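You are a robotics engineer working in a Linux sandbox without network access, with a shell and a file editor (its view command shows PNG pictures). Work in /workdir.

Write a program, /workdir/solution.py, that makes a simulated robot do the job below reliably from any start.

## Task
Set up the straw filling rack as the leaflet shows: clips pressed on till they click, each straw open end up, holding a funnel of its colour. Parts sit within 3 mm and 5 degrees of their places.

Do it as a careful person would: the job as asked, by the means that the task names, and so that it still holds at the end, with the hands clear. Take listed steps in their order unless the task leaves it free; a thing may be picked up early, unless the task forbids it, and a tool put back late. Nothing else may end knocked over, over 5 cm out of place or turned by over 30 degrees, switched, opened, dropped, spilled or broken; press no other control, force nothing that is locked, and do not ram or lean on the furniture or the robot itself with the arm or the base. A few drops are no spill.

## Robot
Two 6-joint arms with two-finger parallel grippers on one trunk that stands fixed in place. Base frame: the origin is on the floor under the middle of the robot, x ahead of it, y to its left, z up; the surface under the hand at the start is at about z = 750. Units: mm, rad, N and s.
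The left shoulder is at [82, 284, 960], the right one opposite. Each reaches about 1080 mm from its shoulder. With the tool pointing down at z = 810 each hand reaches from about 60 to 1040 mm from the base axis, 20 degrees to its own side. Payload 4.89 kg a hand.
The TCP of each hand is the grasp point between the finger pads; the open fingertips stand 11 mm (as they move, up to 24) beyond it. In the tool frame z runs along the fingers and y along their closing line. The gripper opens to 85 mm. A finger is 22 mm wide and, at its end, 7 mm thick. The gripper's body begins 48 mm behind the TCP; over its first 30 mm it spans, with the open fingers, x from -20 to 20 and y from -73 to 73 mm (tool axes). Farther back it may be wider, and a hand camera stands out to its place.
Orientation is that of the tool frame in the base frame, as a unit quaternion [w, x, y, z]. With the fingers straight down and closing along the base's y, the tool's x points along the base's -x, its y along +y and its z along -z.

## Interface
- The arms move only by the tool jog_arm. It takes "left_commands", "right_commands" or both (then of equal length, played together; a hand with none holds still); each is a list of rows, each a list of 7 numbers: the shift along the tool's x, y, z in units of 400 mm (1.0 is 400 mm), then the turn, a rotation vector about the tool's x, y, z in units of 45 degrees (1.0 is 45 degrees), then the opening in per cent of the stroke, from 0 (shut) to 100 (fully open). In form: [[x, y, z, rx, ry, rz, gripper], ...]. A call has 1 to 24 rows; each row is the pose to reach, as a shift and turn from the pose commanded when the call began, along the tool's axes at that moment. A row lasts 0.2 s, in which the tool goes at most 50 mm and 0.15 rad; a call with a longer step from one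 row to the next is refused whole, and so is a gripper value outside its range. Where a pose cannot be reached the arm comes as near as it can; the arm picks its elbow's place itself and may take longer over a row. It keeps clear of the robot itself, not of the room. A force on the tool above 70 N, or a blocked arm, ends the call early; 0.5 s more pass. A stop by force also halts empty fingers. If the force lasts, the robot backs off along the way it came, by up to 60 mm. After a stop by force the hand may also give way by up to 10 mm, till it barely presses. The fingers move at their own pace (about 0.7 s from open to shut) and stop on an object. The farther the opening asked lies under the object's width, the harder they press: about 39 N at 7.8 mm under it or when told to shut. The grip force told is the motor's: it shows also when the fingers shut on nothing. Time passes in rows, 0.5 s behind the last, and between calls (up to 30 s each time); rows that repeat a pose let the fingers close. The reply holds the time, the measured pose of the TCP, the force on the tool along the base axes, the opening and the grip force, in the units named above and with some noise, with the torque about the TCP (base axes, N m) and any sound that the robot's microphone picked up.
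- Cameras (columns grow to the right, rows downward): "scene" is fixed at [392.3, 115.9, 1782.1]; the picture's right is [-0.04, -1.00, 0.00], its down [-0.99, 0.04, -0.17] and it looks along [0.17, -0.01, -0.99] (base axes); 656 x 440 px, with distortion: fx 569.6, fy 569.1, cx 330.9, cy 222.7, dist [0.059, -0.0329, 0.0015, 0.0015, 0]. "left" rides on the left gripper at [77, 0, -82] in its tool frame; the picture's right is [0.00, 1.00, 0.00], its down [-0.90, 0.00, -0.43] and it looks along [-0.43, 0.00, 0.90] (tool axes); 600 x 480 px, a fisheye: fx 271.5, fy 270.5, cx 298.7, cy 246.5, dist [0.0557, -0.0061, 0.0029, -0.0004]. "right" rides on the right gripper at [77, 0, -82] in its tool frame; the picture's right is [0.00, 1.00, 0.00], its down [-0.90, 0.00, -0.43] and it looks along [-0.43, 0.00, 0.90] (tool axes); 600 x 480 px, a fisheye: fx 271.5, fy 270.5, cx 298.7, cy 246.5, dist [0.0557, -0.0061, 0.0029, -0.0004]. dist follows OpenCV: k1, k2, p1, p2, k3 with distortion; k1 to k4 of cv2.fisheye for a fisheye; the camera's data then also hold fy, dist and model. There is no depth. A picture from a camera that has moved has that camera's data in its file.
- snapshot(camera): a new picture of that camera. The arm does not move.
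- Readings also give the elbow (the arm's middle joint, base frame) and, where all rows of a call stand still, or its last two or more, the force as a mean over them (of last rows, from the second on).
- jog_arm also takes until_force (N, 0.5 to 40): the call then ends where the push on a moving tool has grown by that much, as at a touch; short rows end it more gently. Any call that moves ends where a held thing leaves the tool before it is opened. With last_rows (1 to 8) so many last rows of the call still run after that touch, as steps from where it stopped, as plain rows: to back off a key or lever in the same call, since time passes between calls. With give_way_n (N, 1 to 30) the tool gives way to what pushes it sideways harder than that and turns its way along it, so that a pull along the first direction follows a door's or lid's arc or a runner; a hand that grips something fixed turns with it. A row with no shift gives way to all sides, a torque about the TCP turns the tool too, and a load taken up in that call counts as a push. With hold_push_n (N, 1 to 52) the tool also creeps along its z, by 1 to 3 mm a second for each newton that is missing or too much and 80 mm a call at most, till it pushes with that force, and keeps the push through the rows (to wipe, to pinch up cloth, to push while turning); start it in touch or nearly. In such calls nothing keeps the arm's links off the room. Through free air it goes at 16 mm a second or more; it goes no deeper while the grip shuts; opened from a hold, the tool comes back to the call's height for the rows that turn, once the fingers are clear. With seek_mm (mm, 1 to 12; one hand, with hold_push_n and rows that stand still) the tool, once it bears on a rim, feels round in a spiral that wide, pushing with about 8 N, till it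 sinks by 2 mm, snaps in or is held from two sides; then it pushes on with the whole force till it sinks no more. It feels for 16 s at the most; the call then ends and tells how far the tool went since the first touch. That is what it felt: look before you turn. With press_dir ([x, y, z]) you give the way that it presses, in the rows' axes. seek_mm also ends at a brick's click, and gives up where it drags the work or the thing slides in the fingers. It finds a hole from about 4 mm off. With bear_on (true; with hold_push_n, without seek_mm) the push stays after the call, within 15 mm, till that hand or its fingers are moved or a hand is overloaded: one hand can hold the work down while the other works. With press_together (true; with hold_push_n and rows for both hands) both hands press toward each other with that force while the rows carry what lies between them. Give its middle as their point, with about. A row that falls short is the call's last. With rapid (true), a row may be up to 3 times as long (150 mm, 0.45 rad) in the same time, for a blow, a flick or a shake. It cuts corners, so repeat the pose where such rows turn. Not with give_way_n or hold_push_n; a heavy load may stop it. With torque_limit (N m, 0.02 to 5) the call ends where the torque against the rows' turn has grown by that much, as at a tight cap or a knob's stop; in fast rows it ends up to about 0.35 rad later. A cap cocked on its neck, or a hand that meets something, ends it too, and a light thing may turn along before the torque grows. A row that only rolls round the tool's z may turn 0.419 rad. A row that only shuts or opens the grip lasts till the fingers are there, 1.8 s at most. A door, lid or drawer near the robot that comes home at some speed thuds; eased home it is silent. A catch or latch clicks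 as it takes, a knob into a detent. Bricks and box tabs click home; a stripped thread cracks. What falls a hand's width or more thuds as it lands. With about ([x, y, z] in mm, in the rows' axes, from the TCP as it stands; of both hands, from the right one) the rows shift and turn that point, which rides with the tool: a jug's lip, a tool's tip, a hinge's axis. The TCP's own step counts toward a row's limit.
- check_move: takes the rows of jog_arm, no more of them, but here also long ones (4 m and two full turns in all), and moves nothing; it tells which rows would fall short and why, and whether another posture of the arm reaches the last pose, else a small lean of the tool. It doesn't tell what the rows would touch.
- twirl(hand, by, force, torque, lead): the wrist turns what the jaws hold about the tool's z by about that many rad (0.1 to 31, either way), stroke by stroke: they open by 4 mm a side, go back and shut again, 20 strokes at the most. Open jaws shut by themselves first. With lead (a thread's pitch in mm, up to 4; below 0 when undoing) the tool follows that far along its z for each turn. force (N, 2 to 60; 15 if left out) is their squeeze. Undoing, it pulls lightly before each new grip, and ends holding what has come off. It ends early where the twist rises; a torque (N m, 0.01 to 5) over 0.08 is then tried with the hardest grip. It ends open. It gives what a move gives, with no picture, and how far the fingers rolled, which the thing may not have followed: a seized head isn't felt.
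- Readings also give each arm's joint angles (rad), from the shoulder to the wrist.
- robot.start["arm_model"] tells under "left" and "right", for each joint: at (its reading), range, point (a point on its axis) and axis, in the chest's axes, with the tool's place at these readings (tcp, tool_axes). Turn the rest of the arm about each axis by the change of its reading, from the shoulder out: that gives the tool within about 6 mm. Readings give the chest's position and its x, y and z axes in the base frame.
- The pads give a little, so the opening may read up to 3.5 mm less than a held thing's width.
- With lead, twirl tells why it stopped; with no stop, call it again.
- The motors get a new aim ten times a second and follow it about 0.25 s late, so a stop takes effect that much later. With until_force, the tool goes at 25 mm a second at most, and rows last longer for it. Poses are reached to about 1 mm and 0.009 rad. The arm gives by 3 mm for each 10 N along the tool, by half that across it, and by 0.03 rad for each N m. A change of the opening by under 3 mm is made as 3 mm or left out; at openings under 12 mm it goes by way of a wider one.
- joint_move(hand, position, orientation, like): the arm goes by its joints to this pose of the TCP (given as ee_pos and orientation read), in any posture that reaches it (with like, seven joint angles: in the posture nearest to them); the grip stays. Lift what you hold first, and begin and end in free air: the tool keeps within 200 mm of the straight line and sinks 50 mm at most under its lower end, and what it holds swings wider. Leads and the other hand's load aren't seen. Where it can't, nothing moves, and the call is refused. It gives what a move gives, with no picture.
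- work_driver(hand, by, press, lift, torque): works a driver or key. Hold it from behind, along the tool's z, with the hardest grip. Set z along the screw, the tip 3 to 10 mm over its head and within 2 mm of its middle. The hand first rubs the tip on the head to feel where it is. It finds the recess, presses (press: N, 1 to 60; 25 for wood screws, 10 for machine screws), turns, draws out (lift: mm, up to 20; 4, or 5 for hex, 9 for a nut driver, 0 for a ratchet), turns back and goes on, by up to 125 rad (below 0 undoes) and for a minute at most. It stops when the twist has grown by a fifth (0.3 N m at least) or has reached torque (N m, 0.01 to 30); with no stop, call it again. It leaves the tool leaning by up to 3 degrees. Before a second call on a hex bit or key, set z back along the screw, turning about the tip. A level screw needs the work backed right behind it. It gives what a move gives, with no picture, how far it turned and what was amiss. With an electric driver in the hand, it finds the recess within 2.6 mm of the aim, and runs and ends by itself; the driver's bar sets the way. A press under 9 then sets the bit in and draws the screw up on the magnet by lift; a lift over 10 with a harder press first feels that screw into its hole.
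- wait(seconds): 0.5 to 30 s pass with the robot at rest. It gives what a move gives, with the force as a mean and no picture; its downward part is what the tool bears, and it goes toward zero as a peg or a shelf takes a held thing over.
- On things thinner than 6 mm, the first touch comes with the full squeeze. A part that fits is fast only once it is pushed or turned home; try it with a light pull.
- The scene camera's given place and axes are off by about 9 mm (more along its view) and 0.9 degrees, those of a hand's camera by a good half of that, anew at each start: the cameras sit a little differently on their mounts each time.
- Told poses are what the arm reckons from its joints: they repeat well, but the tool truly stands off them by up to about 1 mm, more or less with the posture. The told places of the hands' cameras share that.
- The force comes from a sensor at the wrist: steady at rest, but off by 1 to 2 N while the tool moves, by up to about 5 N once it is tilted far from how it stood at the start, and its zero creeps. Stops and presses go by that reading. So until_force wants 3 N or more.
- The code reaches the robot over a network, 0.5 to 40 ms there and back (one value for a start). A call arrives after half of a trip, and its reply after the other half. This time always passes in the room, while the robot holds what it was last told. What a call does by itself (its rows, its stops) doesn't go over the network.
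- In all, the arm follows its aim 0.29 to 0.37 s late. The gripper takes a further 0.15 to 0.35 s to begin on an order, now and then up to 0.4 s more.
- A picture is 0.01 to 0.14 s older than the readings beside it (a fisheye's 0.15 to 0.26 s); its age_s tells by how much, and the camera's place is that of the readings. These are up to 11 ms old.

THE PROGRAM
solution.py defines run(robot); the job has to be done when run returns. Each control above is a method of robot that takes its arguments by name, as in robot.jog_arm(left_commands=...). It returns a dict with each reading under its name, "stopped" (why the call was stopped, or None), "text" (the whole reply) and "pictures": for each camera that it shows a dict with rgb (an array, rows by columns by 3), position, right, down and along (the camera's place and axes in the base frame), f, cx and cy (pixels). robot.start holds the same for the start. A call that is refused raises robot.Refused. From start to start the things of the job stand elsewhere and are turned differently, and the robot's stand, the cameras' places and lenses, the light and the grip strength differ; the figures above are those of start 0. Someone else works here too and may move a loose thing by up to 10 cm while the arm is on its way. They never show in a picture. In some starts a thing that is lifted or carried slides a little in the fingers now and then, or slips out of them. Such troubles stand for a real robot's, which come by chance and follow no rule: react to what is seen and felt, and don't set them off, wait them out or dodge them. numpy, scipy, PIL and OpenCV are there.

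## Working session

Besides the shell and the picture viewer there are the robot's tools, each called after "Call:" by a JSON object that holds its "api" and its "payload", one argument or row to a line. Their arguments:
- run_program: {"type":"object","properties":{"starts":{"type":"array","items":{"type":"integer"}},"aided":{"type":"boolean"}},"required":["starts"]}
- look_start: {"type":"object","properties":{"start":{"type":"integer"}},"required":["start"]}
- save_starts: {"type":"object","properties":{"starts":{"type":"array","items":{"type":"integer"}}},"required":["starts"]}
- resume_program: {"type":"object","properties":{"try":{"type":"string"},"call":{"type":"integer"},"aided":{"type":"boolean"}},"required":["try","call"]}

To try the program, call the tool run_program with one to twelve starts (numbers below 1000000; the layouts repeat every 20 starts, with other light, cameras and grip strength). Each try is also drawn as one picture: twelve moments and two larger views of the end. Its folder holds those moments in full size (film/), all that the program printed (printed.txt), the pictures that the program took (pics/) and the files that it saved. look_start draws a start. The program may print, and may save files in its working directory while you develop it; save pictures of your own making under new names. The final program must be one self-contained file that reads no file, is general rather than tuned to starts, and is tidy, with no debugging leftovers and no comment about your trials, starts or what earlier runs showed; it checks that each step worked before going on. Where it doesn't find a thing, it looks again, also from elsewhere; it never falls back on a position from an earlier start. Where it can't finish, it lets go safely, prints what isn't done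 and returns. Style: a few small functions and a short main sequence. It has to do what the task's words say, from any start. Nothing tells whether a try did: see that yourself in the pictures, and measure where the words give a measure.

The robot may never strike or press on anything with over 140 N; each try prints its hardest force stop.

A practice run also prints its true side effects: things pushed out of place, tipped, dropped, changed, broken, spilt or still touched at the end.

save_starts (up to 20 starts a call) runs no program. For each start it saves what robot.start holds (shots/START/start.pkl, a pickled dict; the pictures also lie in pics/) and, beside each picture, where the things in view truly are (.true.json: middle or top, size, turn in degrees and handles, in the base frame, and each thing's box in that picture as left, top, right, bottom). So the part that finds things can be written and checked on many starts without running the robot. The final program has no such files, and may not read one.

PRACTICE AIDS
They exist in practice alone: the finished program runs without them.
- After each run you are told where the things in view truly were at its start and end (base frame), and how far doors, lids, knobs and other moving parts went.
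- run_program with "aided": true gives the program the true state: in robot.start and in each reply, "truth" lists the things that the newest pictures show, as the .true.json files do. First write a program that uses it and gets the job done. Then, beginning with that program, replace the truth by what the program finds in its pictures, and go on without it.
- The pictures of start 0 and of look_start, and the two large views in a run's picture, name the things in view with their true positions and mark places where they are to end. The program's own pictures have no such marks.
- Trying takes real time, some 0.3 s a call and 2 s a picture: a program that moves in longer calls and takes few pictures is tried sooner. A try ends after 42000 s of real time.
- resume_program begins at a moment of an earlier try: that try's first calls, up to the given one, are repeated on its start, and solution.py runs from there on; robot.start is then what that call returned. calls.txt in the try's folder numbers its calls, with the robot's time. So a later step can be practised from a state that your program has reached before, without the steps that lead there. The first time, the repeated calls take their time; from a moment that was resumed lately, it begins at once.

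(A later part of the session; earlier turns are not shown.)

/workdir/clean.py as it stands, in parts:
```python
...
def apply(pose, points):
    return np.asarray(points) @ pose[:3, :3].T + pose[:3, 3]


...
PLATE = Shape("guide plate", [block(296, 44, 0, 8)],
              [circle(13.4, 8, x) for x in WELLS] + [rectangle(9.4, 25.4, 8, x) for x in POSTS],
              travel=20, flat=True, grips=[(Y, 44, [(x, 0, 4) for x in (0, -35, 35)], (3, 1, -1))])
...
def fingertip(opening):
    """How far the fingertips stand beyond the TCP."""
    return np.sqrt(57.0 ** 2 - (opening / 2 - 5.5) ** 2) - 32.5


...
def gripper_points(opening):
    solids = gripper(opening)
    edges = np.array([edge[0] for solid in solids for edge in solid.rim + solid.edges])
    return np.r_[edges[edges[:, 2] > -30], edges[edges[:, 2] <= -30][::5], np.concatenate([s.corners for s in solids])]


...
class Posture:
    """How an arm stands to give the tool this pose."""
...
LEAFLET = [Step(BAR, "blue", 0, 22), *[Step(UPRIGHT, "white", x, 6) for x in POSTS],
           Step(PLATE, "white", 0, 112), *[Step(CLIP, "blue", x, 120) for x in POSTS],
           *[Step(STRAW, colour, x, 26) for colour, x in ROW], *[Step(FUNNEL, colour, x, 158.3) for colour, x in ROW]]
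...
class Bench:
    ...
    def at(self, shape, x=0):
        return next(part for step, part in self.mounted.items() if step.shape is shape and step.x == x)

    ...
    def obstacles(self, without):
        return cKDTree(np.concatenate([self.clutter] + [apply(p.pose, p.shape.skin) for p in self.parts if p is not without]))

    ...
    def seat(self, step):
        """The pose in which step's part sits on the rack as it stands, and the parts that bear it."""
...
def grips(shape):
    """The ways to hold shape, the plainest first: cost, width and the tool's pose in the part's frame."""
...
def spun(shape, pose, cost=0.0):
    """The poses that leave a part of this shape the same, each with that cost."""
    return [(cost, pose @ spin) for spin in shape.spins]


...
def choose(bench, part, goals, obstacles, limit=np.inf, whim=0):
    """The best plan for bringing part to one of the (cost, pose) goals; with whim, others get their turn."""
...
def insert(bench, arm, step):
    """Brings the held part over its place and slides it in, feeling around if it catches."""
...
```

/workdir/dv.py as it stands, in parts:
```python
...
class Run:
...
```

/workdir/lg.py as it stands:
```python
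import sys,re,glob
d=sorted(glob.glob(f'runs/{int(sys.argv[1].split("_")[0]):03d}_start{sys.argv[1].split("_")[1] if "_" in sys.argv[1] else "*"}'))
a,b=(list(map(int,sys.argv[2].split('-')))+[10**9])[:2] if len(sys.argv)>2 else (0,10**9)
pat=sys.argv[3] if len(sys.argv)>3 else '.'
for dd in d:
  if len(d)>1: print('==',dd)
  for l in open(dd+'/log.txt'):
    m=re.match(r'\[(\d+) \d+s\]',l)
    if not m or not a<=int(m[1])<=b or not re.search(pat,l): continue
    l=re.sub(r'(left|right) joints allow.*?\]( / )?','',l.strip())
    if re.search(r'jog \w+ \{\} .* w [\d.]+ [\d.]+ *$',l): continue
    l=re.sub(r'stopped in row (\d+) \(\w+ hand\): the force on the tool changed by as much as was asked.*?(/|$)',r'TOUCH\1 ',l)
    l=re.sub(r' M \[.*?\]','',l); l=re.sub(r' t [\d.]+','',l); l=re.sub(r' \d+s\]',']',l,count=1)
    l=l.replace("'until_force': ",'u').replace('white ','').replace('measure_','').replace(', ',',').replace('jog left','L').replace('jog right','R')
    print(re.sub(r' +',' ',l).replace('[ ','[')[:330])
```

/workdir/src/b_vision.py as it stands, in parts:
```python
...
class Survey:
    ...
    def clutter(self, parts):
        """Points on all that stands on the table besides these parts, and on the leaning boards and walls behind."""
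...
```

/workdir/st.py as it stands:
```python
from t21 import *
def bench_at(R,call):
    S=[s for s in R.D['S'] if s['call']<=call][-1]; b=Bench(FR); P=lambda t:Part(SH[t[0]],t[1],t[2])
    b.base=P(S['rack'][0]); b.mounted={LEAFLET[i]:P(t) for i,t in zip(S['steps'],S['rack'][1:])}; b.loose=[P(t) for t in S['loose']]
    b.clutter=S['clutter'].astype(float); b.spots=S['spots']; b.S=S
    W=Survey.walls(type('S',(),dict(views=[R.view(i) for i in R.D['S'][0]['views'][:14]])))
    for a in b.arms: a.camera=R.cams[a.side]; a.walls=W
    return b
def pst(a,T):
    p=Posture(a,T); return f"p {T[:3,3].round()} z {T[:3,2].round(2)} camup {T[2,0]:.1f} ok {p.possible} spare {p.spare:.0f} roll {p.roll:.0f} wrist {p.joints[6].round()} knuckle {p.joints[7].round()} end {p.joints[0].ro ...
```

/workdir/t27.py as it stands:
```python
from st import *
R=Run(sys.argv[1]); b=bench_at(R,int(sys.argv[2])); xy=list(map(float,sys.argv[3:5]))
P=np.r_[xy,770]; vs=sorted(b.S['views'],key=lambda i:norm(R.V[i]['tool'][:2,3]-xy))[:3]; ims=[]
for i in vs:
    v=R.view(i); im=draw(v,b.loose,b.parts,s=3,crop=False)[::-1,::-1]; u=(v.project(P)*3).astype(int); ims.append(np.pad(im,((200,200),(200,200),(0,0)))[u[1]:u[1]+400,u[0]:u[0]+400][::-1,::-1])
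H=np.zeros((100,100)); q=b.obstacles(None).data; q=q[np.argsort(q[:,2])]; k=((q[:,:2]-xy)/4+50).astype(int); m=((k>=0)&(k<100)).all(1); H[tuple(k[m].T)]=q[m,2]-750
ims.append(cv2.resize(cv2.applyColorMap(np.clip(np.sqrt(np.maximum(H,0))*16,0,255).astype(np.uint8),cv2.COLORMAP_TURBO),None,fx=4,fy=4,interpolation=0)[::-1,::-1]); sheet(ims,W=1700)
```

```bash
cd /workdir && cat > t47.py <<'E'
from st import *
R=Run('24_60'); b=bench_at(R,60)
for step in LEAFLET[:3]:
    part=next(p for p in b.loose if p.shape is step.shape); b.loose.remove(part); part.pose=b.seat(step)[0]; b.mounted[step]=part
step=LEAFLET[3]; part=next(p for p in b.loose if p.shape is PLATE); ob=b.obstacles(part)
for cost,w,g in grips(PLATE)[:12]:
    for arm in b.arms[:1]:
        for _,s in spun(PLATE,part.pose):
            T=s@g; body=gripper_points(round(w+12)); P=apply(T,body); d,i=ob.query(P)
            print(round(cost,1),apply(g,Z*fingertip(w)).round(),Posture(arm,T).possible,'gap %.1f'%d.min(),ob.data[i[d.argmin()]],'local',apply(inv(part.pose),ob.data[i[d.argmin()]]).round())
print(choose(b,part,spun(PLATE,b.seat(step)[0]),ob).cost)
L=apply(inv(part.pose),b.clutter); m=(abs(L[:,0])<70)&(abs(L[:,1])<60)
H=np.zeros((31,36)); np.maximum.at(H,(((L[m,1]+60)/4).astype(int),((L[m,0]+70)/4).astype(int)),b.clutter[m,2]-750)
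for r in H: print(''.join('%3d'%h if h else '  .' for h in r))
E
python3 t47.py; python3 t27.py 24_60 60 735 97
```

```text
0.0 [0. 0. 1.] True gap 0.7 [792. 124. 816.] local [ 20. -60.  53.]
0.0 [0. 0. 1.] True gap 0.5 [792. 124. 824.] local [ 20. -60.  61.]
0.7 [0. 0. 3.] True gap 1.1 [792. 124. 828.] local [ 20. -60.  65.]
0.7 [0. 0. 3.] True gap 1.2 [792.  88. 812.] local [-16. -56.  49.]
1.3 [0. 0. 5.] True gap 0.7 [792. 124. 820.] local [ 20. -60.  57.]
1.3 [0. 0. 5.] True gap 0.5 [792. 124. 828.] local [ 20. -60.  65.]
0.3 [-35.   0.   1.] True gap 1.3 [792.  88. 872.] local [-16. -56. 109.]
0.3 [-35.   0.   1.] True gap 0.6 [792. 124. 816.] local [ 20. -60.  53.]
1.0 [-35.   0.   3.] True gap 0.9 [792.  76. 808.] local [-28. -55.  45.]
1.0 [-35.   0.   3.] True gap 1.6 [792. 124. 820.] local [ 20. -60.  57.]
1.6 [-35.   0.   5.] True gap 1.3 [792.  88. 876.] local [-16. -56. 113.]
1.6 [-35.   0.   5.] True gap 0.6 [792. 124. 820.] local [ 20. -60.  57.]
0.6 [35.  0.  1.] True gap 2.0 [792. 136. 816.] local [ 32. -62.  53.]
0.6 [35.  0.  1.] True gap 1.6 [792.  56. 804.] local [-48. -52.  41.]
1.3 [35.  0.  3.] True gap 2.5 [792. 136. 820.] local [ 32. -62.  57.]
1.3 [35.  0.  3.] True gap 0.9 [792.  76. 808.] local [-28. -55.  45.]
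1.9 [35.  0.  5.] True gap 2.0 [792. 136. 820.] local [ 32. -62.  57.]
1.9 [35.  0.  5.] True gap 1.6 [792.  56. 808.] local [-48. -52.  45.]
0.0 [1. 0. 1.] True gap 0.7 [792. 112. 816.] local [  8. -59.  53.]
0.0 [1. 0. 1.] True gap 1.2 [792. 112. 816.] local [  8. -59.  53.]
0.7 [0. 0. 3.] True gap 0.7 [792. 112. 820.] local [  8. -59.  57.]
0.7 [0. 0. 3.] True gap 1.1 [792. 140. 836.] local [ 36. -62.  73.]
1.3 [-0.  0.  5.] True gap 0.9 [792. 112. 820.] local [  8. -59.  57.]
1.3 [-0.  0.  5.] True gap 1.0 [792. 112. 820.] local [  8. -59.  57.]
inf
 26 26 26 26 26 18 18 18 18 18 18 18 18238  .238238238  .238238  .  .  .  .  .  .  .  .  .  .  .  .  .  .  .
 18 18 18 18 18238  .238  .238238  .  .  .  .  .  .  .  .  .  .  .  .  .  .  .  .  .  .  .  .  .  .  .  .  .
114118118  .122  .  .  .  .  .  .  .  .  .  .  .  .  .  .  .  .  .  .  .  .  .  .  .  .  .  .  .  .  .  .  .
  .  .  .  .  .  .  .  .  .  .  .  .  .  .  .  .  .  .  .  .  .  .  .  .  .  .  .  .  .  .  .  .  .  .  .  .
  .  .  .  .  .  .  .  .  .  .  .  .  .  .  .  .  .  .  .  .  .  .  .  .  .  .  .  .  .  .  .  .  .  .  .  .
  .  .  .  .  .  .  .  .  .  .  .  .  .  .  .  .  .  .  .  .  .  .  .  .  .  .  .  .  .  .  .  .  .  .  .  .
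  .  .  .  .  .  .  .  .  .  .  .  .  .  .  .  .  .  .  .  .  .  .  .  .  .  .  .  .  .  .  .  .  .  .  .  .
  .  .  .  .  .  .  .  .  .  .  .  .  .  .  .  .  .  .  .  .  .  .  .  .  .  .  .  .  .  .  .  .  .  .  .  .
  .  .  .  .  .  .  .  .  .  .  .  .  .  .  .  .  .  .  .  .  .  .  .  .  .  .  .  .  .  .  .  .  .  .  .  .
  .  .  .  .  .  .  .  .  .  .  .  .  .  .  .  .  .  .  .  .  .  .  .  .  .  .  .  .  .  .  .  .  .  .  .  .
  .  .  .  .  .  .  .  .  .  .  .  .  .  .  .  .  .  .  .  .  .  .  .  .  .  .  .  .  .  .  .  .  .  .  .  .
  .  .  .  .  .  .  .  .  .  .  .  .  .  .  .  .  .  .  .  .  .  .  .  .  .  .  .  .  .  .  .  .  .  .  .  .
  .  .  .  .  .  .  .  .  .  .  .  .  .  .  .  .  .  .  .  .  .  .  .  .  .  .  .  .  .  .  .  .  .  .  .  .
  .  .  .  .  .  .  .  .  .  .  .  .  .  .  .  .  .  .  .  .  .  .  .  .  .  .  .  .  .  .  .  .  .  .  .  .
  .  .  .  .  .  .  .  .  .  .  .  .  .  .  .  .  .  .  .  .  .  .  .  .  .  .  .  .  .  .  .  .  .  .  .  .
  .  .  .  .  .  .  .  .  .  .  .  .  .  .  .  .  .  .  .  .  .  .  .  .  .  .  .  .  .  .  .  .  .  .  .  .
  .  .  .  .  .  .  .  .  .  .  .  .  .  .  .  .  .  .  .  .  .  .  .  .  .  .  .  .  .  .  .  .  .  .  .  .
  .  .  .  .  .  .  .  .  .  .  .  .  .  .  .  .  .  .  .  .  .  .  .  .  .  .  .  .  .  .  .  .  .  .  .  .
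  .  .  .  .  .  .  .  .  .  .  .  .  .  .  .  .  .  .  .  .  .  .  .  .  .  .  .  .  .  .  .  .  .  .  .  .
  .  .  .  .  .  .  .  .  .  .  .  .  .  .  .  .  .  .  .  .  .  .  .  .  .  .  .  .  .  .  .  .  .  .  .  .
  .  .  .  .  .  .  .  .  .  .  .  .  .  .  .  .  .  .  .  .  .  .  .  .  .  .  .  .  .  .  .  .  .  .  .  .
  .  .  .  .  .  .  .  .  .  .  .  .  .  .  .  .  .  .  .  .  .  .  .  .  .  .  .  .  .  .  .  .  .  .  .  .
  .  .  .  .  .  .  .  .  .  .  .  .  .  .  .  .  .  .  .  .  .  .  .  .  .  .  .  .  .  .  .  .  .  .  .  .
 18 14 14 10  .  .  . 10 10 10 10 10 10  .  . 14 10 10 10 10 10  .  . 14 10 10 10 10 10  .  . 14 10 14 14  .
 22 22 22 14 14 14 14 18 14 14 14 14 14 14 14 18 14 18 14 14 14 14 14 18 18 18 14 18 14 14 14 18 18 18 18  .
 26 30 30 18 18 18 18  .  .  .  . 18 18 18 18  .  .  .  . 18 18 18 18  .  .  .  . 18 18 18 18  .  . 18 22  .
  .  .  .  .  .  .  .  .  .  .  .  .  .  .  .  .  .  .  .  .  .  .  .  .  .  .  .  .  .  .  .  .  .  . 22  .
  .  .  .  .  .  .  .  .  .  .  .  .  .  .  .  .  .  .  .  .  .  .  .  .  .  .  .  .  .  .  .  .  .  . 18  .
  .  .  .  .  .  .  .  .  .  .  .  .  .  .  .  .  .  .  .  .  .  .  .  .  .  .  .  .  .  .  .  .  .  .  .  .
  .  .  .  .  .  .  .  .  .  .  .  .  .  .  .  .  .  .  .  .  .  .  .  .  .  .  .  .  .  .  .  .  .  .  .  .
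  .  .  .  .  .  .  .  .  .  .  .  .  .  .  .  .  .  .  .  .  .  .  .  .  .  .  .  .  .  .  .  .  .  .  .  .
```

View /workdir/v/a.png

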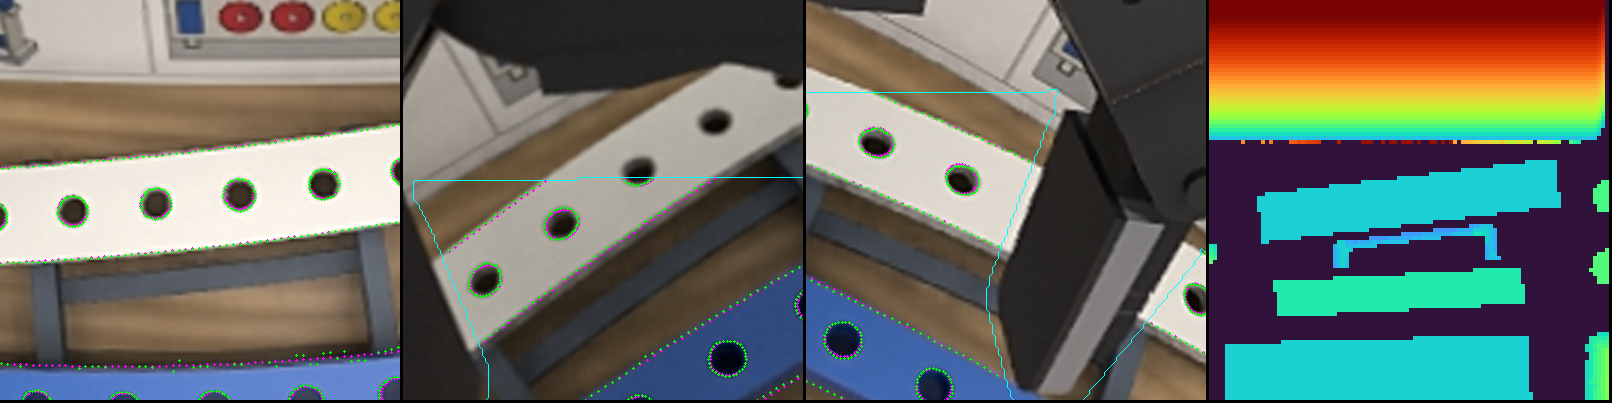

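```bash
cd /workdir && python3 lg.py 24_60 690-1225 'STOCK yellow straw|PLAN|MISHAP|MARK|SLID|short|fit#.*(inspect|pick)|stopped' | cut -c1-230 | awk '/SLIDE/{printf "%s ", $NF; next} {print}'; python3 lg.py 24_60 810-870 'fit#.*hold|TOUCH'| cut -c1-200
```

```text
[692] fit#120 pick [239,240,241] 0.98 yellow straw [537.77 397.06 836.31] yaw 65.42 tilt 0.05 d [0.02 -0. 0.22 0.01 0.02 0. ]
[692] fit#121 pick [241] 0.98 yellow straw [537.82 397.09 836.31] yaw 65.42 tilt 0.05 d [0.05 0.02 0. 0. 0. -0. ]
[698] MISHAP the yellow straw slipped out of the fingers
[745] STOCK yellow straw [408.33 160.5 757.56] yaw 125.47 tilt 88.61 0.7
[745] STOCK yellow straw [493.89 317.06 836.58] yaw -127.70 tilt 0.08 0.88
[755] PLAN left yellow straw [493.89 317.06 836.58] yaw -127.70 tilt 0.08 cost 0.55 w 12 tip [0. 0. 123.] lean 0 tilts [0,1]
[760] fit#129 pick [265,266] 0.98 yellow straw [493.95 316.99 836.04] yaw 52.30 tilt 0.05 d [0.07 -0.07 -0.54 0.01 -0.03 0. ]
[763] fit#130 pick [265,266,267] 0.98 yellow straw [493.96 316.99 836.16] yaw 52.30 tilt 0.07 d [0.01 -0. 0.12 0.01 0.02 0. ]
[763] fit#131 pick [267] 0.97 yellow straw [493.99 316.99 836.16] yaw 52.30 tilt 0.07 d [0.03 0.01 -0. 0. 0. -0. ]
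[778] L {u4.0} [550.4,145.8,923.2] F [0.5,0.0,2.3] w 12.0 17.6 TOUCH15 
0.18 [801] fit#137 inspect [272,273,274,275,276,277,278,279] 0.72 yellow straw [407.76 162.16 756.02] yaw -147.14 tilt 90.01 d [-0.56 1.66 -1.54 -1.23 -0.67 -0.17]
[801] MARK yellow straw tilt 90 -0.51
[801] MARK yellow straw tilt 90 0.76
[801] fit#138 inspect [272,273,274,275,276,277,278,279] 0.71 yellow straw [408.81 160.34 755.86] yaw -40.30 tilt 90.42 d [1.05 -1.82 -0.16 0.38 0.21 0.14]
[805] PLAN left yellow straw [408.81 160.34 755.86] yaw -40.30 tilt 90.42 cost 9.93 w 12 tip [-2. 0. 51.] lean -60 tilts [30,60]
[809] fit#141 pick [282,283] 0.95 yellow straw [407.99 162.08 756.62] yaw -153.94 tilt 90.01 d [-0.82 1.74 0.1 -0.37 -0.2 -0.13]
[812] fit#142 pick [282,283,284] 0.95 yellow straw [408.05 162.16 756.3 ] yaw 158.66 tilt 90.19 d [0.06 0.08 -0.32 0.16 0.09 0.05]
[824] L {u4.0} [526.3,106.8,891.0] F [-0.9,-3.7,5.6] w 11.1 20.7 TOUCH3 
52.23 [834] L {u4.0} [526.9,107.6,891.2] F [-1.6,-3.9,5.3] w 11.1 20.5 TOUCH2 
51.98 [841] L {u4.0} [525.7,107.1,890.9] F [-0.7,-4.1,5.5] w 11.1 20.1 TOUCH3 
52.49 [849] L {u4.0} [526.2,107.6,891.1] F [-1.4,-3.7,4.8] w 11.1 20.1 TOUCH20 
52.52 [856] L {u4.0} [526.0,106.8,891.0] F [-1.2,-3.5,5.0] w 11.1 20.4 TOUCH20 
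51.93 [863] L {u4.0} [527.4,107.2,891.3] F [-1.8,-3.9,5.4] w 11.1 20.8 TOUCH3 
51.83 [870] L {u4.0} [525.7,107.3,890.4] F [-1.1,-4.1,6.2] w 11.1 20.5 TOUCH2 
52.3 [878] L {u4.0} [526.8,108.1,891.3] F [-0.9,-3.7,4.9] w 11.1 20.1 TOUCH3 
52.26 [890] L {u4.0} [525.9,105.8,891.0] F [-0.7,-3.9,6.1] w 11.1 19.7 TOUCH2 
52.58 [902] L {u4.0} [526.6,106.2,891.5] F [-1.7,-3.4,5.9] w 11.1 20.2 TOUCH3 
52.29 [909] L {u4.0} [525.4,107.5,890.8] F [-1.1,-4.1,5.9] w 11.1 20.5 TOUCH3 
52.66 [922] L {u4.0} [527.5,107.5,891.5] F [-1.3,-4.0,5.4] w 11.1 20.5 TOUCH2 
51.87 [928] L {u4.0} [525.4,107.2,890.2] F [-1.2,-3.8,6.0] w 11.1 20.1 TOUCH2 
52.13 [935] L {u4.0} [528.0,107.3,891.8] F [-1.2,-3.6,5.2] w 11.1 20.5 TOUCH3 
51.5 [945] L {u4.0} [524.9,107.2,889.9] F [-1.5,-3.8,6.2] w 11.1 20.7 TOUCH2 
52.74 [952] L {u4.0} [526.2,106.9,891.0] F [-2.0,-3.9,6.0] w 11.1 20.4 TOUCH3 
52.24 [966] L {u4.0} [526.7,107.0,891.3] F [-1.7,-4.4,5.8] w 11.1 20.1 TOUCH3 
51.86 [974] L {u4.0} [525.9,107.1,890.9] F [-2.0,-4.3,6.1] w 11.1 20.5 TOUCH2 
52.16 [975] MISHAP the yellow straw does not go into its place
[979] L {u4.0} [308.5,-411.2,778.8] F [-1.0,1.5,2.8] w 11.1 20.0 TOUCH11 
[1020] MISHAP the right arm fell short of its aim
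[1062] STOCK yellow straw [321.41 -397.76 756.98] yaw -134.97 tilt 91.70 0.83
[1064] MISHAP the left arm fell short of its aim
[1100] MISHAP the right arm fell short of its aim
[1142] MISHAP the right arm fell short of its aim
[1186] STOCK yellow straw [321.26 -397.54 756.06] yaw -140.59 tilt 91.37 0.79
[1207] fit#167 inspect [387,388,389,390,391,392,393,394] 0.77 yellow straw [321.18 -397.7 755.24] yaw -155.48 tilt 90.36 d [-0.08 -0.16 -0.82 0.72 -0.72 0.01]
[1207] MARK yellow straw tilt 90 0.1
[1207] MARK yellow straw tilt 90 0.21
[1207] fit#168 inspect [387,388,389,390,391,392,393,394] 0.76 yellow straw [321.32 -397.54 755.16] yaw 30.12 tilt 89.49 d [0.14 0.16 -0.07 -0.1 0.1 0.02]
[1207] PLAN left yellow straw [321.32 -397.54 755.16] yaw 30.12 tilt 89.49 cost 15.61 w 12 tip [0. 0. 20.] lean -108 tilts [19,19]
[1211] fit#169 pick [395,396] 0.96 yellow straw [321.95 -397.21 756.13] yaw -146.06 tilt 89.31 d [0.63 0.34 -0.49 -0.13 0.13 -0.03]
[1214] fit#170 pick [395,396,397] 0.97 yellow straw [322.02 -397.24 756.12] yaw -145.65 tilt 89.29 d [0.08 -0.03 -0. -0.02 0.02 -0.02]
[1220] MISHAP the yellow straw slipped out of the fingers
[817] fit#143 hold_100 [285] 0.95 yellow straw [408.52 162.1 796.48] yaw 68.95 tilt 90.17 d [-0.13 -0.03 -0.04 0.02 -0.03 -0.05]
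[820] fit#144 hold_100 [286] 0.85 yellow straw [549.14 106.99 984.53] yaw 1.44 tilt 0.61 d [-0.04 -0.1 -0.11 -0.04 -0.02 0.12]
[826] fit#145 hold_100 [287] 0.93 yellow straw [549.82 107.85 957.34] yaw 1.59 tilt 0.38 d [0.06 -0.28 -0.06 -0.03 -0.01 0.1 ]
[836] fit#146 hold_93 [288] 0.88 yellow straw [550.3 108.08 957.34] yaw 1.67 tilt 0.80 d [-0.1 0.04 -0.13 -0.04 -0.02 0.12]
[843] fit#147 hold_100 [289] 0.80 yellow straw [548.58 106.67 957.05] yaw 2.18 tilt 0.82 d [-0.16 -0.3 -0.22 -0.02 -0.03 0.06]
[851] fit#148 hold_100 [290] 0.86 yellow straw [549.14 108.49 956.7 ] yaw 1.76 tilt 0.35 d [0.15 -0.29 -0.08 -0.02 0.02 0.08]
[858] fit#149 hold_82 [291] 0.85 yellow straw [550.52 107.19 957.91] yaw 1.47 tilt 0.98 d [-0.07 -0.16 -0.12 -0.03 -0.01 0.08]
[865] fit#150 hold_100 [292] 0.98 yellow straw [551.91 107.41 957.03] yaw 1.57 tilt 1.89 d [0.04 0.01 -0.04 -0.03 -0. 0.09]
```

```bash
cd /workdir && for c in 1018 1019 1020 1063 1064 1099 1100 1141 1142; do grep "^\[$c " runs/024_start60/log.txt | grep -v STOCK | cut -c1-460; done; grep -E "^\[96[678] " runs/024_start58/log.txt | cut -c1-460; head -c 600 runs/024_start60/calls.txt; sed -n '1015,1021p;1060,1065p' runs/024_start60/calls.txt | cut -c1-250
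```

```text
[1020 3518s] MISHAP the right arm fell short of its aim
[1064 3681s] MISHAP the left arm fell short of its aim
[1100 3745s] MISHAP the right arm fell short of its aim
[1142 3819s] MISHAP the right arm fell short of its aim
[966 3770s]  fit#157 inspect [333, 334, 335, 336, 337, 338, 339, 340] 0.70 yellow straw [563.56 -37.26 756.35] yaw -92.28 tilt 90.37 d [ 0.09  0.86 -0.84 -0.32 -0.   -0.36]
[966 3770s] MARK yellow straw tilt 90 -0.73
[966 3770s] MARK yellow straw tilt 90 0.84
[966 3772s]  fit#158 inspect [333, 334, 335, 336, 337, 338, 339, 340] 0.67 yellow straw [563.64 -38.87 756.22] yaw 66.99 tilt 89.97 d [ 0.08 -1.61 -0.14  0.34 -0.    0.18]
[968 4089s] MISHAP the right arm fell short of its aim
1 3.6 s jog_arm
2 6.3 s jog_arm
3 6.3 s snapshot
4 9.9 s jog_arm
5 9.9 s snapshot
6 13.9 s jog_arm
7 13.9 s snapshot
8 18.5 s jog_arm
9 18.6 s snapshot
10 21.5 s jog_arm
11 21.5 s snapshot
12 25.7 s jog_arm
13 25.7 s snapshot
14 30.5 s jog_arm
15 32.0 s jog_arm
16 32.0 s snapshot
17 35.6 s jog_arm
18 39.4 s jog_arm
19 39.4 s snapshot
20 43.0 s jog_arm
21 43.0 s snapshot
22 47.0 s jog_arm
23 47.0 s snapshot
24 51.6 s jog_arm
25 51.6 s snapshot
26 54.6 s jog_arm
27 54.6 s snapshot
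28 58.8 s jog_arm
29 58.8 s snapshot
30 63.6 s jog_arm
31 65.1 s jog_arm
32 65.1 s snapshot
33 75.1 s jog_arm
34 75.1015 2500.2 s jog_arm
1016 2500.2 s snapshot
1017 2503.9 s jog_arm
1018 2503.9 s snapshot
1019 2507.1 s jog_arm
1020 2508.8 s jog_arm
1021 2513.7 s jog_arm
1060 2592.7 s snapshot
1061 2595.8 s jog_arm
1062 2595.8 s snapshot
1063 2630.1 s jog_arm
1064 2634.6 s jog_arm
1065 2638.9 s jog_arm
```

```bash
cd /workdir && python3 lg.py 24_64 170-370 'STOCK white up|PLAN|MISHAP|SLID|fit#.*(inspect|pick|hold)|stopped' | cut -c1-190 | awk '/SLIDE/{printf "%s ", $NF; next} {print}' | head -60; cat t33.py
```

```text
[173] STOCK upright [685.02 300.2 767.58] yaw -7.70 tilt 81.27 0.83
[173] STOCK upright [719.21 389.25 818.62] yaw -65.89 tilt 0.02 0.89
[181] PLAN left upright [719.21 389.25 818.62] yaw -65.89 tilt 0.02 cost 0.53 w 60 tip [0. 0. 84.] lean 0 tilts [0,0]
[186] fit#22 pick [71,72] 0.89 upright [719.39 389.82 819.04] yaw -65.97 tilt 0.01 d [0.18 0.57 0.42 -0.01 0.02 -0.07]
[189] fit#23 pick [71,72,73] 0.87 upright [719.25 389.8 819.63] yaw -65.87 tilt 0.02 d [-0.14 -0.02 0.59 0.01 0.02 0.1 ]
[189] fit#24 pick [73] 0.90 upright [719.23 389.67 819.63] yaw -65.88 tilt 0.02 d [-0.01 -0.13 0.01 0. 0. -0.01]
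[194] fit#25 hold_90 [74] 0.85 upright [719.63 390.01 859.7 ] yaw -66.08 tilt 0.09 d [0.02 -0.16 0.03 0.03 -0.02 0.01]
[197] fit#26 hold_95 [75] 0.94 upright [545.77 332.32 868.96] yaw 90.64 tilt 0.16 d [0.22 -0.32 0.37 -0.02 0.13 0.01]
[204] L {u4.0} [545.9,333.3,858.5] F [-0.3,0.2,0.2] w 59.9 41.2 TOUCH4 
-0.34 [215] PLAN left upright [685.02 300.2 767.58] yaw -7.70 tilt 81.27 cost 11.13 w 60 tip [-6. 0. 96.] lean -60 tilts [23,60]
[219] fit#30 pick [80,81] 0.94 upright [684.71 300.92 768.06] yaw -7.00 tilt 81.01 d [-0.31 0.72 -0.16 0.06 -0.55 0.11]
[222] fit#31 pick [80,81,82] 0.96 upright [684.88 301.27 767.5 ] yaw -5.20 tilt 81.15 d [0.17 0.35 -0.56 0.37 -0.27 0.14]
[222] fit#32 pick [82] 1.00 upright [684.97 301.38 767.5 ] yaw -5.21 tilt 81.15 d [0.09 0.11 0. 0. 0. -0.01]
[227] fit#33 hold_100 [83] 0.94 upright [684.14 301.68 807.07] yaw -4.51 tilt 81.34 d [0.58 -0.26 0.27 0.04 0.14 -0.02]
[230] fit#34 hold_34 [84] 0.61 upright [549.68 69.72 870.12] yaw -89.10 tilt 0.18 d [0.22 -0.13 0.04 0.01 0.01 -0. ]
[233] L {u4.0} [550.2,92.0,877.7] F [-0.9,1.0,-0.3] w 59.9 41.0 TOUCH7 
16.51 [235] fit#35 hold_34 [85] 0.39 upright [550.28 69.46 842.56] yaw -89.00 tilt 0.06 d [0.17 -0.31 -0.06 0.01 0.01 0.02]
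[242] L {u4.0} [550.3,90.8,878.3] F [-0.9,1.2,0.1] w 59.9 41.0 TOUCH6 
17.16 [244] fit#36 hold_26 [86] 0.22 upright [551.16 69.13 842.11] yaw -89.07 tilt 0.46 d [0.39 0.02 -0.07 -0. 0.14 0.01]
[244] SLID upright [4.21 0.34 -2.87 -0.12 -0.49 0.15]
[253] L {u4.0} [549.9,87.6,878.7] F [-0.8,1.1,0.2] w 59.9 41.2 TOUCH8 
15.38 [255] fit#37 hold_39 [87] 0.28 upright [550.39 70.31 841.82] yaw -89.28 tilt 0.45 d [0.73 0.09 -0.47 -0.05 0.42 0.14]
[262] L {u4.0} [550.2,86.1,878.4] F [-1.0,0.8,0.1] w 59.9 40.9 TOUCH8 
14.77 [264] fit#38 hold_29 [88] 0.23 upright [550.24 67.39 842.94] yaw -89.33 tilt 0.40 d [-0.11 0.12 0.1 -0.04 -0.01 0.09]
[270] L {u4.0} [549.1,88.4,878.6] F [-1.0,0.9,0.3] w 59.9 40.8 TOUCH8 
15.26 [272] fit#39 hold_50 [89] 0.32 upright [550.4 71.89 841.91] yaw -88.68 tilt 0.70 d [0.3 0.15 -0.34 -0.03 0.22 0.09]
[284] L {u4.0} [550.7,87.6,878.6] F [-1.1,1.0,-0.1] w 59.9 41.1 TOUCH9 
15.2 [286] fit#40 hold_29 [90] 0.29 upright [551.4 68.82 842.03] yaw -88.59 tilt 0.67 d [0.08 0.12 0. -0.01 0.02 0.03]
[290] L {u4.0} [548.9,87.2,878.6] F [-0.9,0.8,-0.2] w 59.9 40.9 TOUCH8 
15.2 [292] fit#41 hold_29 [91] 0.21 upright [549.11 69.09 842.88] yaw -89.27 tilt 0.17 d [0.01 -0.09 -0.27 -0.02 0.04 0.04]
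[295] L {u4.0} [550.1,85.2,878.7] F [-1.0,1.0,0.0] w 59.9 41.4 TOUCH9 
15.5 [297] fit#42 hold_24 [92] 0.24 upright [550.42 66.96 842.04] yaw -88.69 tilt 0.14 d [-0.02 -0.09 0.07 -0.01 -0. 0.04]
[301] L {u4.0} [549.8,89.5,878.7] F [-0.8,1.3,-0.2] w 59.9 40.9 TOUCH8 
15.3 [303] fit#43 hold_47 [93] 0.33 upright [550.27 71.93 841.97] yaw -88.90 tilt 0.41 d [0.35 0.02 -0.37 -0.03 0.24 0.06]
[307] L {u4.0} [551.1,86.5,878.3] F [-0.9,1.4,0.9] w 59.9 41.2 TOUCH8 
14.96 [309] fit#44 hold_29 [94] 0.19 upright [551.61 67.84 842.9 ] yaw -89.01 tilt 0.26 d [0.13 -0.18 0.07 -0.02 0.05 0.05]
[312] L {u4.0} [548.2,88.2,878.9] F [-0.8,1.0,0.2] w 59.9 41.2 TOUCH8 
15.38 [314] fit#45 hold_39 [95] 0.28 upright [548.85 71.18 841.43] yaw -89.03 tilt 0.44 d [0.52 0.2 -0.57 -0.03 0.31 0.08]
[317] L {u4.0} [548.4,85.7,878.5] F [-1.0,1.1,0.0] w 59.9 41.4 TOUCH9 
15.07 [319] fit#46 hold_29 [96] 0.25 upright [549.28 65.99 842.96] yaw -89.30 tilt 0.37 d [-0.24 0. 0.18 -0.01 -0.09 0.03]
[325] L {u4.0} [551.0,89.6,878.8] F [-1.1,1.3,0.2] w 59.9 41.6 TOUCH8 
15.55 [327] fit#47 hold_45 [97] 0.30 upright [551.65 71.93 841.75] yaw -89.03 tilt 0.29 d [0.18 -0.01 -0.22 -0.03 0.12 0.04]
[334] L {u4.0} [549.9,84.0,878.8] F [-1.1,1.5,0.0] w 59.9 40.9 TOUCH8 
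15.42 [336] fit#48 hold_29 [98] 0.26 upright [550.8 65.93 841.92] yaw -88.91 tilt 0.49 d [0.02 -0.03 0.08 -0.03 0.01 0.06]
[341] L {u4.0} [550.1,91.2,877.8] F [-0.8,0.8,0.2] w 59.9 40.8 TOUCH9 
14.47 [343] fit#49 hold_47 [99] 0.31 upright [549.95 72.79 842.3 ] yaw -89.31 tilt 0.53 d [0.08 -0.05 -0.12 -0.03 0.08 0.08]
[347] L {u4.0} [550.0,83.2,878.5] F [-1.2,1.3,0.3] w 59.9 41.4 TOUCH8 
15.1 [349] fit#50 hold_32 [100] 0.26 upright [550.77 64.04 842.03] yaw -89.16 tilt 0.40 d [0.15 -0.1 0.29 -0.03 0.06 0.1 ]
[359] L {u4.0} [550.1,91.8,878.6] F [-0.7,1.1,0.1] w 59.9 40.4 TOUCH9 
14.94 [361] fit#51 hold_47 [101] 0.30 upright [550.32 74.14 842.38] yaw -89.07 tilt 0.48 d [0.06 -0.08 -0.05 -0.03 0.01 0.04]
[364] L {u4.0} [550.2,87.6,878.7] F [-1.2,1.1,-0.3] w 59.9 40.8 TOUCH8 
15.38 [365] MISHAP the upright does not go into its place
[368] L {u4.0} [339.3,-242.4,856.6] F [-1.3,1.2,-0.8] w 59.9 41.4 TOUCH13 
from dv import *
ims=[]
for a in sys.argv[2:]:
    if '_' in a: R=Run(a); continue
    p,vs,o,f=R.fit(int(a.strip('rb')))
    if 'b' in a: p.pose=f['before']
    ims+=[draw(v,[p],o,s=float(sys.argv[1]),marks='r' not in a) for v in vs]
sheet(ims,W=1500)
```

```bash
cd /workdir && python3 t33.py 2.4 24_64 33 34 35 35r 36 && python3 lg.py 24_64 365-470 'STOCK white up|PLAN|MISHAP|SLID|stopped' | cut -c1-190; python3 - <<'E'
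import sys; sys.path.insert(0,'/workdir')
from dv import *
R=Run('24_64')
for i in (83,84,85,86,87):
    v=R.V[i]; print(i,[ (t.get('middle'),t.get('turn', t.get('turned'))) for t in v['truth'] if 'upright' in t['name']] if isinstance(v['truth'],list) else v['truth'])
E
```

```text
[365] MISHAP the upright does not go into its place
[368] L {u4.0} [339.3,-242.4,856.6] F [-1.3,1.2,-0.8] w 59.9 41.4 TOUCH13 
[411] STOCK upright [340.08 -197. 753.85] yaw 115.10 tilt 89.86 0.86
[422] PLAN left upright [340.08 -197. 753.85] yaw 115.10 tilt 89.86 cost 8.25 w 60 tip [-5. 0. 97.] lean -48 tilts [42,48]
[450] L {u4.0} [550.4,88.7,865.2] F [-0.7,1.2,-0.4] w 59.9 40.9 TOUCH3 
[450] SLIDE left 0.63
[464] PLAN left guide plate [737.21 180.35 766.53] yaw -91.65 tilt 0.02 cost 3.74 w 44 tip [-35. 0. 3.] lean 0 tilts [0,0]
83 [(None, None), (None, None)]
84 [(None, None), (None, None)]
85 [(None, None), (None, None)]
86 [(None, None), (None, None)]
87 [(None, None), (None, None)]
```

View /workdir/v/a.png

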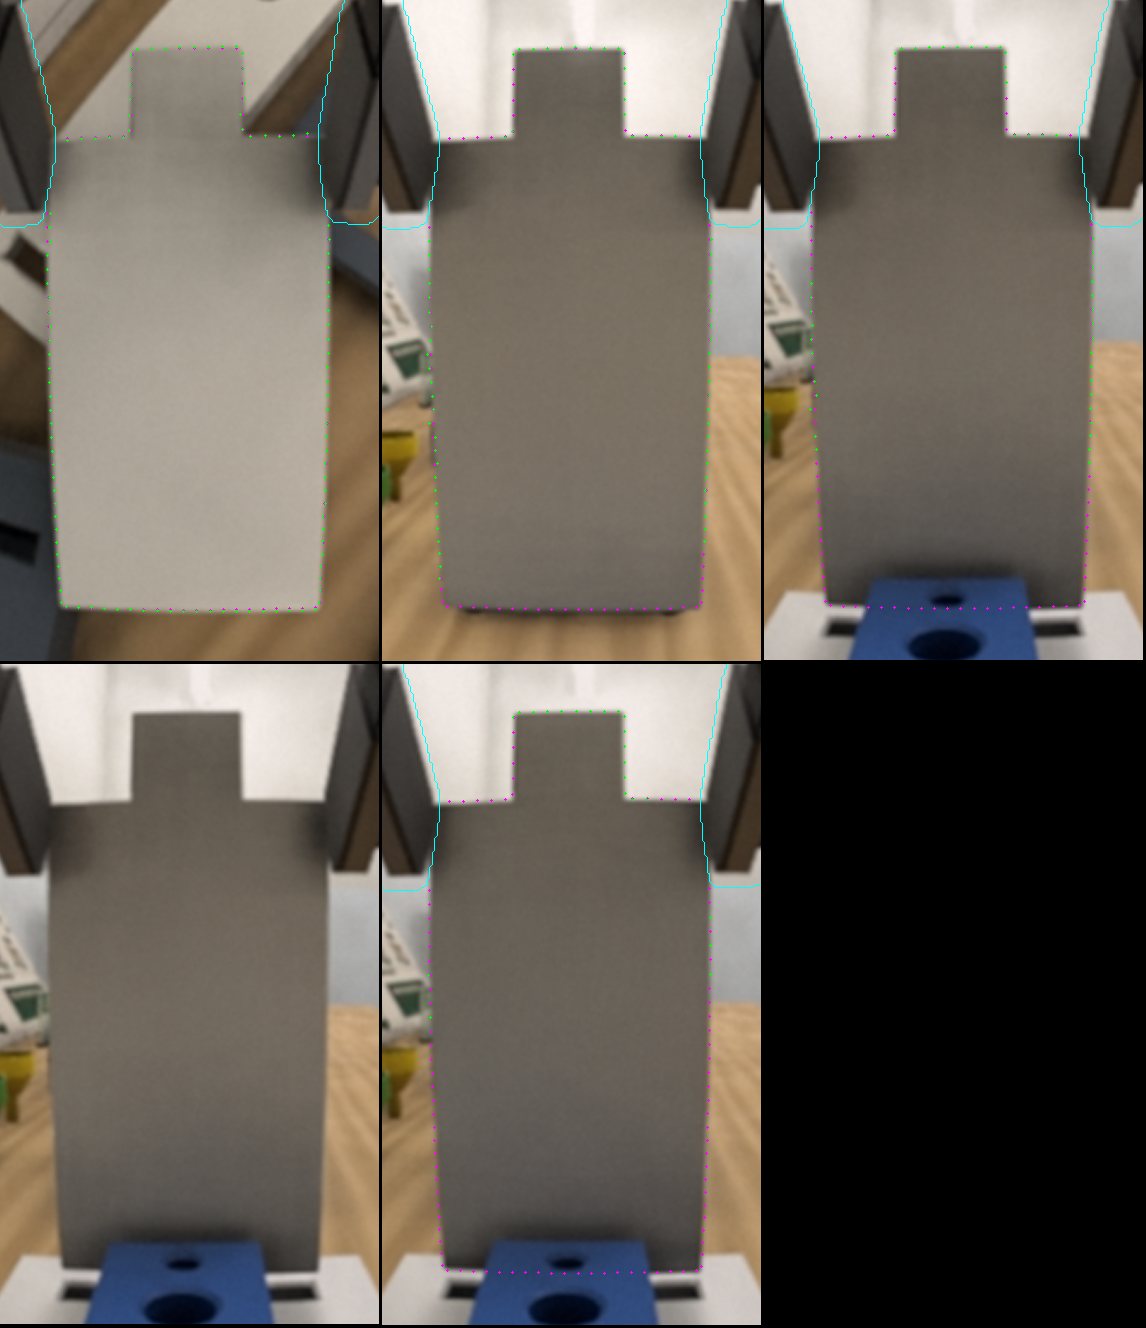

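```bash
cd /workdir && python3 lg.py 24_67 840-915 'STOCK red fun|PLAN|MISHAP|pick' | cut -c1-190; echo; python3 lg.py 24_83 585-740 'STOCK blue|PLAN|MISHAP|pick|MARK|TOUCH|until' | cut -c1-190 | tail -22; echo;  python3 lg.py 24_83 1095-1175 'STOCK red fun|PLAN|MISHAP|pick|hold|SLID' | cut -c1-190
```

```text
[845] PLAN left red funnel [643.13 -214.76 772.06] yaw -157.83 tilt 0.01 cost 0.50 w 32 tip [0. 0. 31.] lean 0 tilts [0,0]
[850] fit#171 pick [277,278] 0.95 red funnel [642.88 -215.68 771.68] yaw -52.83 tilt 0.00 d [-0.25 -0.92 -0.37 -0. 0.01 -0. ]
[853] fit#172 pick [277,278,279] 0.94 red funnel [642.86 -215.76 771.64] yaw -52.83 tilt 0.01 d [-0.02 -0.08 -0.04 -0.01 -0. 0. ]
[853] fit#173 pick [279] 0.89 red funnel [642.82 -215.85 771.64] yaw -52.83 tilt 0.01 d [-0.04 -0.09 -0. -0. -0. 0. ]
[857] MISHAP the fingers missed the red funnel
[903] STOCK red funnel [554.47 -185.05 762.07] yaw 15.21 tilt 68.11 0.85
[915] PLAN right red funnel [554.47 -185.05 762.07] yaw 15.21 tilt 68.11 cost 3.35 w 32 tip [5. 0. 33.] lean -48 tilts [23,48]

[610] PLAN right blue clip [797.64 -405.21 759.83] yaw 46.32 tilt 0.02 cost 4.44 w 18.4 tip [0. -1. 12.] lean 12 tilts [12,12]
[615] fit#88 pick [224,225] 0.64 blue clip [797.95 -405.61 759.57] yaw 46.62 tilt 0.00 d [0.31 -0.4 -0.26 -0. 0.02 0.3 ]
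[618] fit#89 pick [224,225,226] 0.70 blue clip [798.06 -405.56 759.48] yaw 46.34 tilt 0.00 d [0.11 0.05 -0.1 -0. -0. -0.28]
[620] R {u4.0} [801.8,-409.5,786.8] F [-0.5,-0.5,0.7] w 30.0 0.1
[631] R {u4.0} [622.8,103.2,908.7] F [-0.6,0.3,1.0] w 18.0 33.2 TOUCH16 
[636] R {u4.0} [617.2,103.9,915.7] F [-0.3,-1.2,0.9] w 0.0 39.2
[637] R {u4.0} [617.2,104.0,913.7] F [-0.5,-0.7,1.4] w 0.0 39.1 TOUCH5 
[662] MARK blue clip tilt 0 0.17
[662] MARK blue clip tilt 90 0.03
[662] MARK blue clip tilt 90 -0.02
[662] MARK blue clip tilt 180 -0.01
[666] PLAN right blue clip [536.55 -233.55 759.63] yaw 31.25 tilt 0.02 cost 6.32 w 18.4 tip [0. 0. 9.] lean -12 tilts [12,12]
[670] fit#99 pick [241,242] 0.62 blue clip [536.83 -233.85 759.54] yaw 31.39 tilt 0.01 d [0.28 -0.3 -0.09 0.01 -0.01 0.14]
[673] fit#100 pick [241,242,243] 0.71 blue clip [536.82 -233.9 759.49] yaw 31.46 tilt 0.02 d [-0.01 -0.05 -0.05 0.01 0.01 0.07]
[673] fit#101 pick [243] 0.87 blue clip [536.82 -233.92 759.49] yaw 31.46 tilt 0.02 d [0. -0.02 -0. 0. 0. 0. ]
[675] R {u4.0} [532.9,-227.8,796.3] F [-0.4,0.0,2.0] w 30.8 0.0 TOUCH9 
[675] MISHAP the fingers met something on the way to the blue clip
[719] STOCK blue clip [536.17 -234.16 759.52] yaw -148.60 tilt 0.00 0.86
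[739] MARK blue clip tilt 0 0.17
[739] MARK blue clip tilt 90 -0.03
[739] MARK blue clip tilt 90 0.01
[739] MARK blue clip tilt 180 -0.0

[1102] STOCK red funnel [766.99 -409.21 761.04] yaw -7.86 tilt 68.49 0.81
[1111] PLAN right red funnel [766.99 -409.21 761.04] yaw -7.86 tilt 68.49 cost 2.49 w 32 tip [4. 0. 32.] lean -36 tilts [33,36]
[1116] fit#199 pick [371,372] 0.82 red funnel [767.04 -409.36 761.4 ] yaw -7.89 tilt 68.66 d [0.04 -0.15 -0.39 -0.08 0.18 0.23]
[1119] fit#200 pick [371,372,373] 0.82 red funnel [767.08 -409.42 761.55] yaw -7.87 tilt 68.57 d [0.04 -0.06 0.15 0.03 -0.1 -0.08]
[1125] fit#201 hold_87 [374] 0.67 red funnel [766.82 -409.18 801.21] yaw -8.56 tilt 68.55 d [0.13 0.46 0.34 -0.07 -0.02 0.09]
[1128] fit#202 hold_57 [375] 0.33 red funnel [616.64 27.95 983.06] yaw 88.97 tilt 0.15 d [-0.19 0.24 -0.54 -0.01 -0.07 0.01]
[1133] SLIDE left 17.39
[1135] fit#203 hold_74 [376] 0.52 red funnel [616.57 28.27 955.05] yaw 89.05 tilt 0.07 d [-0.34 0.01 -0.71 -0.01 -0.03 0.02]
[1139] SLIDE left 17.6
[1141] fit#204 hold_77 [377] 0.54 red funnel [616.15 29.44 954.57] yaw 89.03 tilt 0.18 d [-0.4 -0.12 -0.95 0.01 -0.05 -0.01]
[1144] SLIDE left 17.86
[1146] fit#205 hold_82 [378] 0.60 red funnel [616.07 27.87 954.73] yaw 89.15 tilt 0.31 d [-0.18 0.09 -0.7 -0.02 -0.02 0.03]
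[1154] SLIDE left 17.73
[1156] fit#206 hold_77 [379] 0.54 red funnel [614.95 28.41 954.83] yaw 89.01 tilt 0.06 d [-0.17 0.16 -0.66 -0.03 -0.03 0.04]
[1167] SLIDE left 17.6
[1169] fit#207 hold_72 [380] 0.62 red funnel [617.86 29.02 954.44] yaw 89.30 tilt 0.00 d [-0.15 0.17 -0.43 -0.02 -0. 0.03]
[1173] SLIDE left -0.15
```

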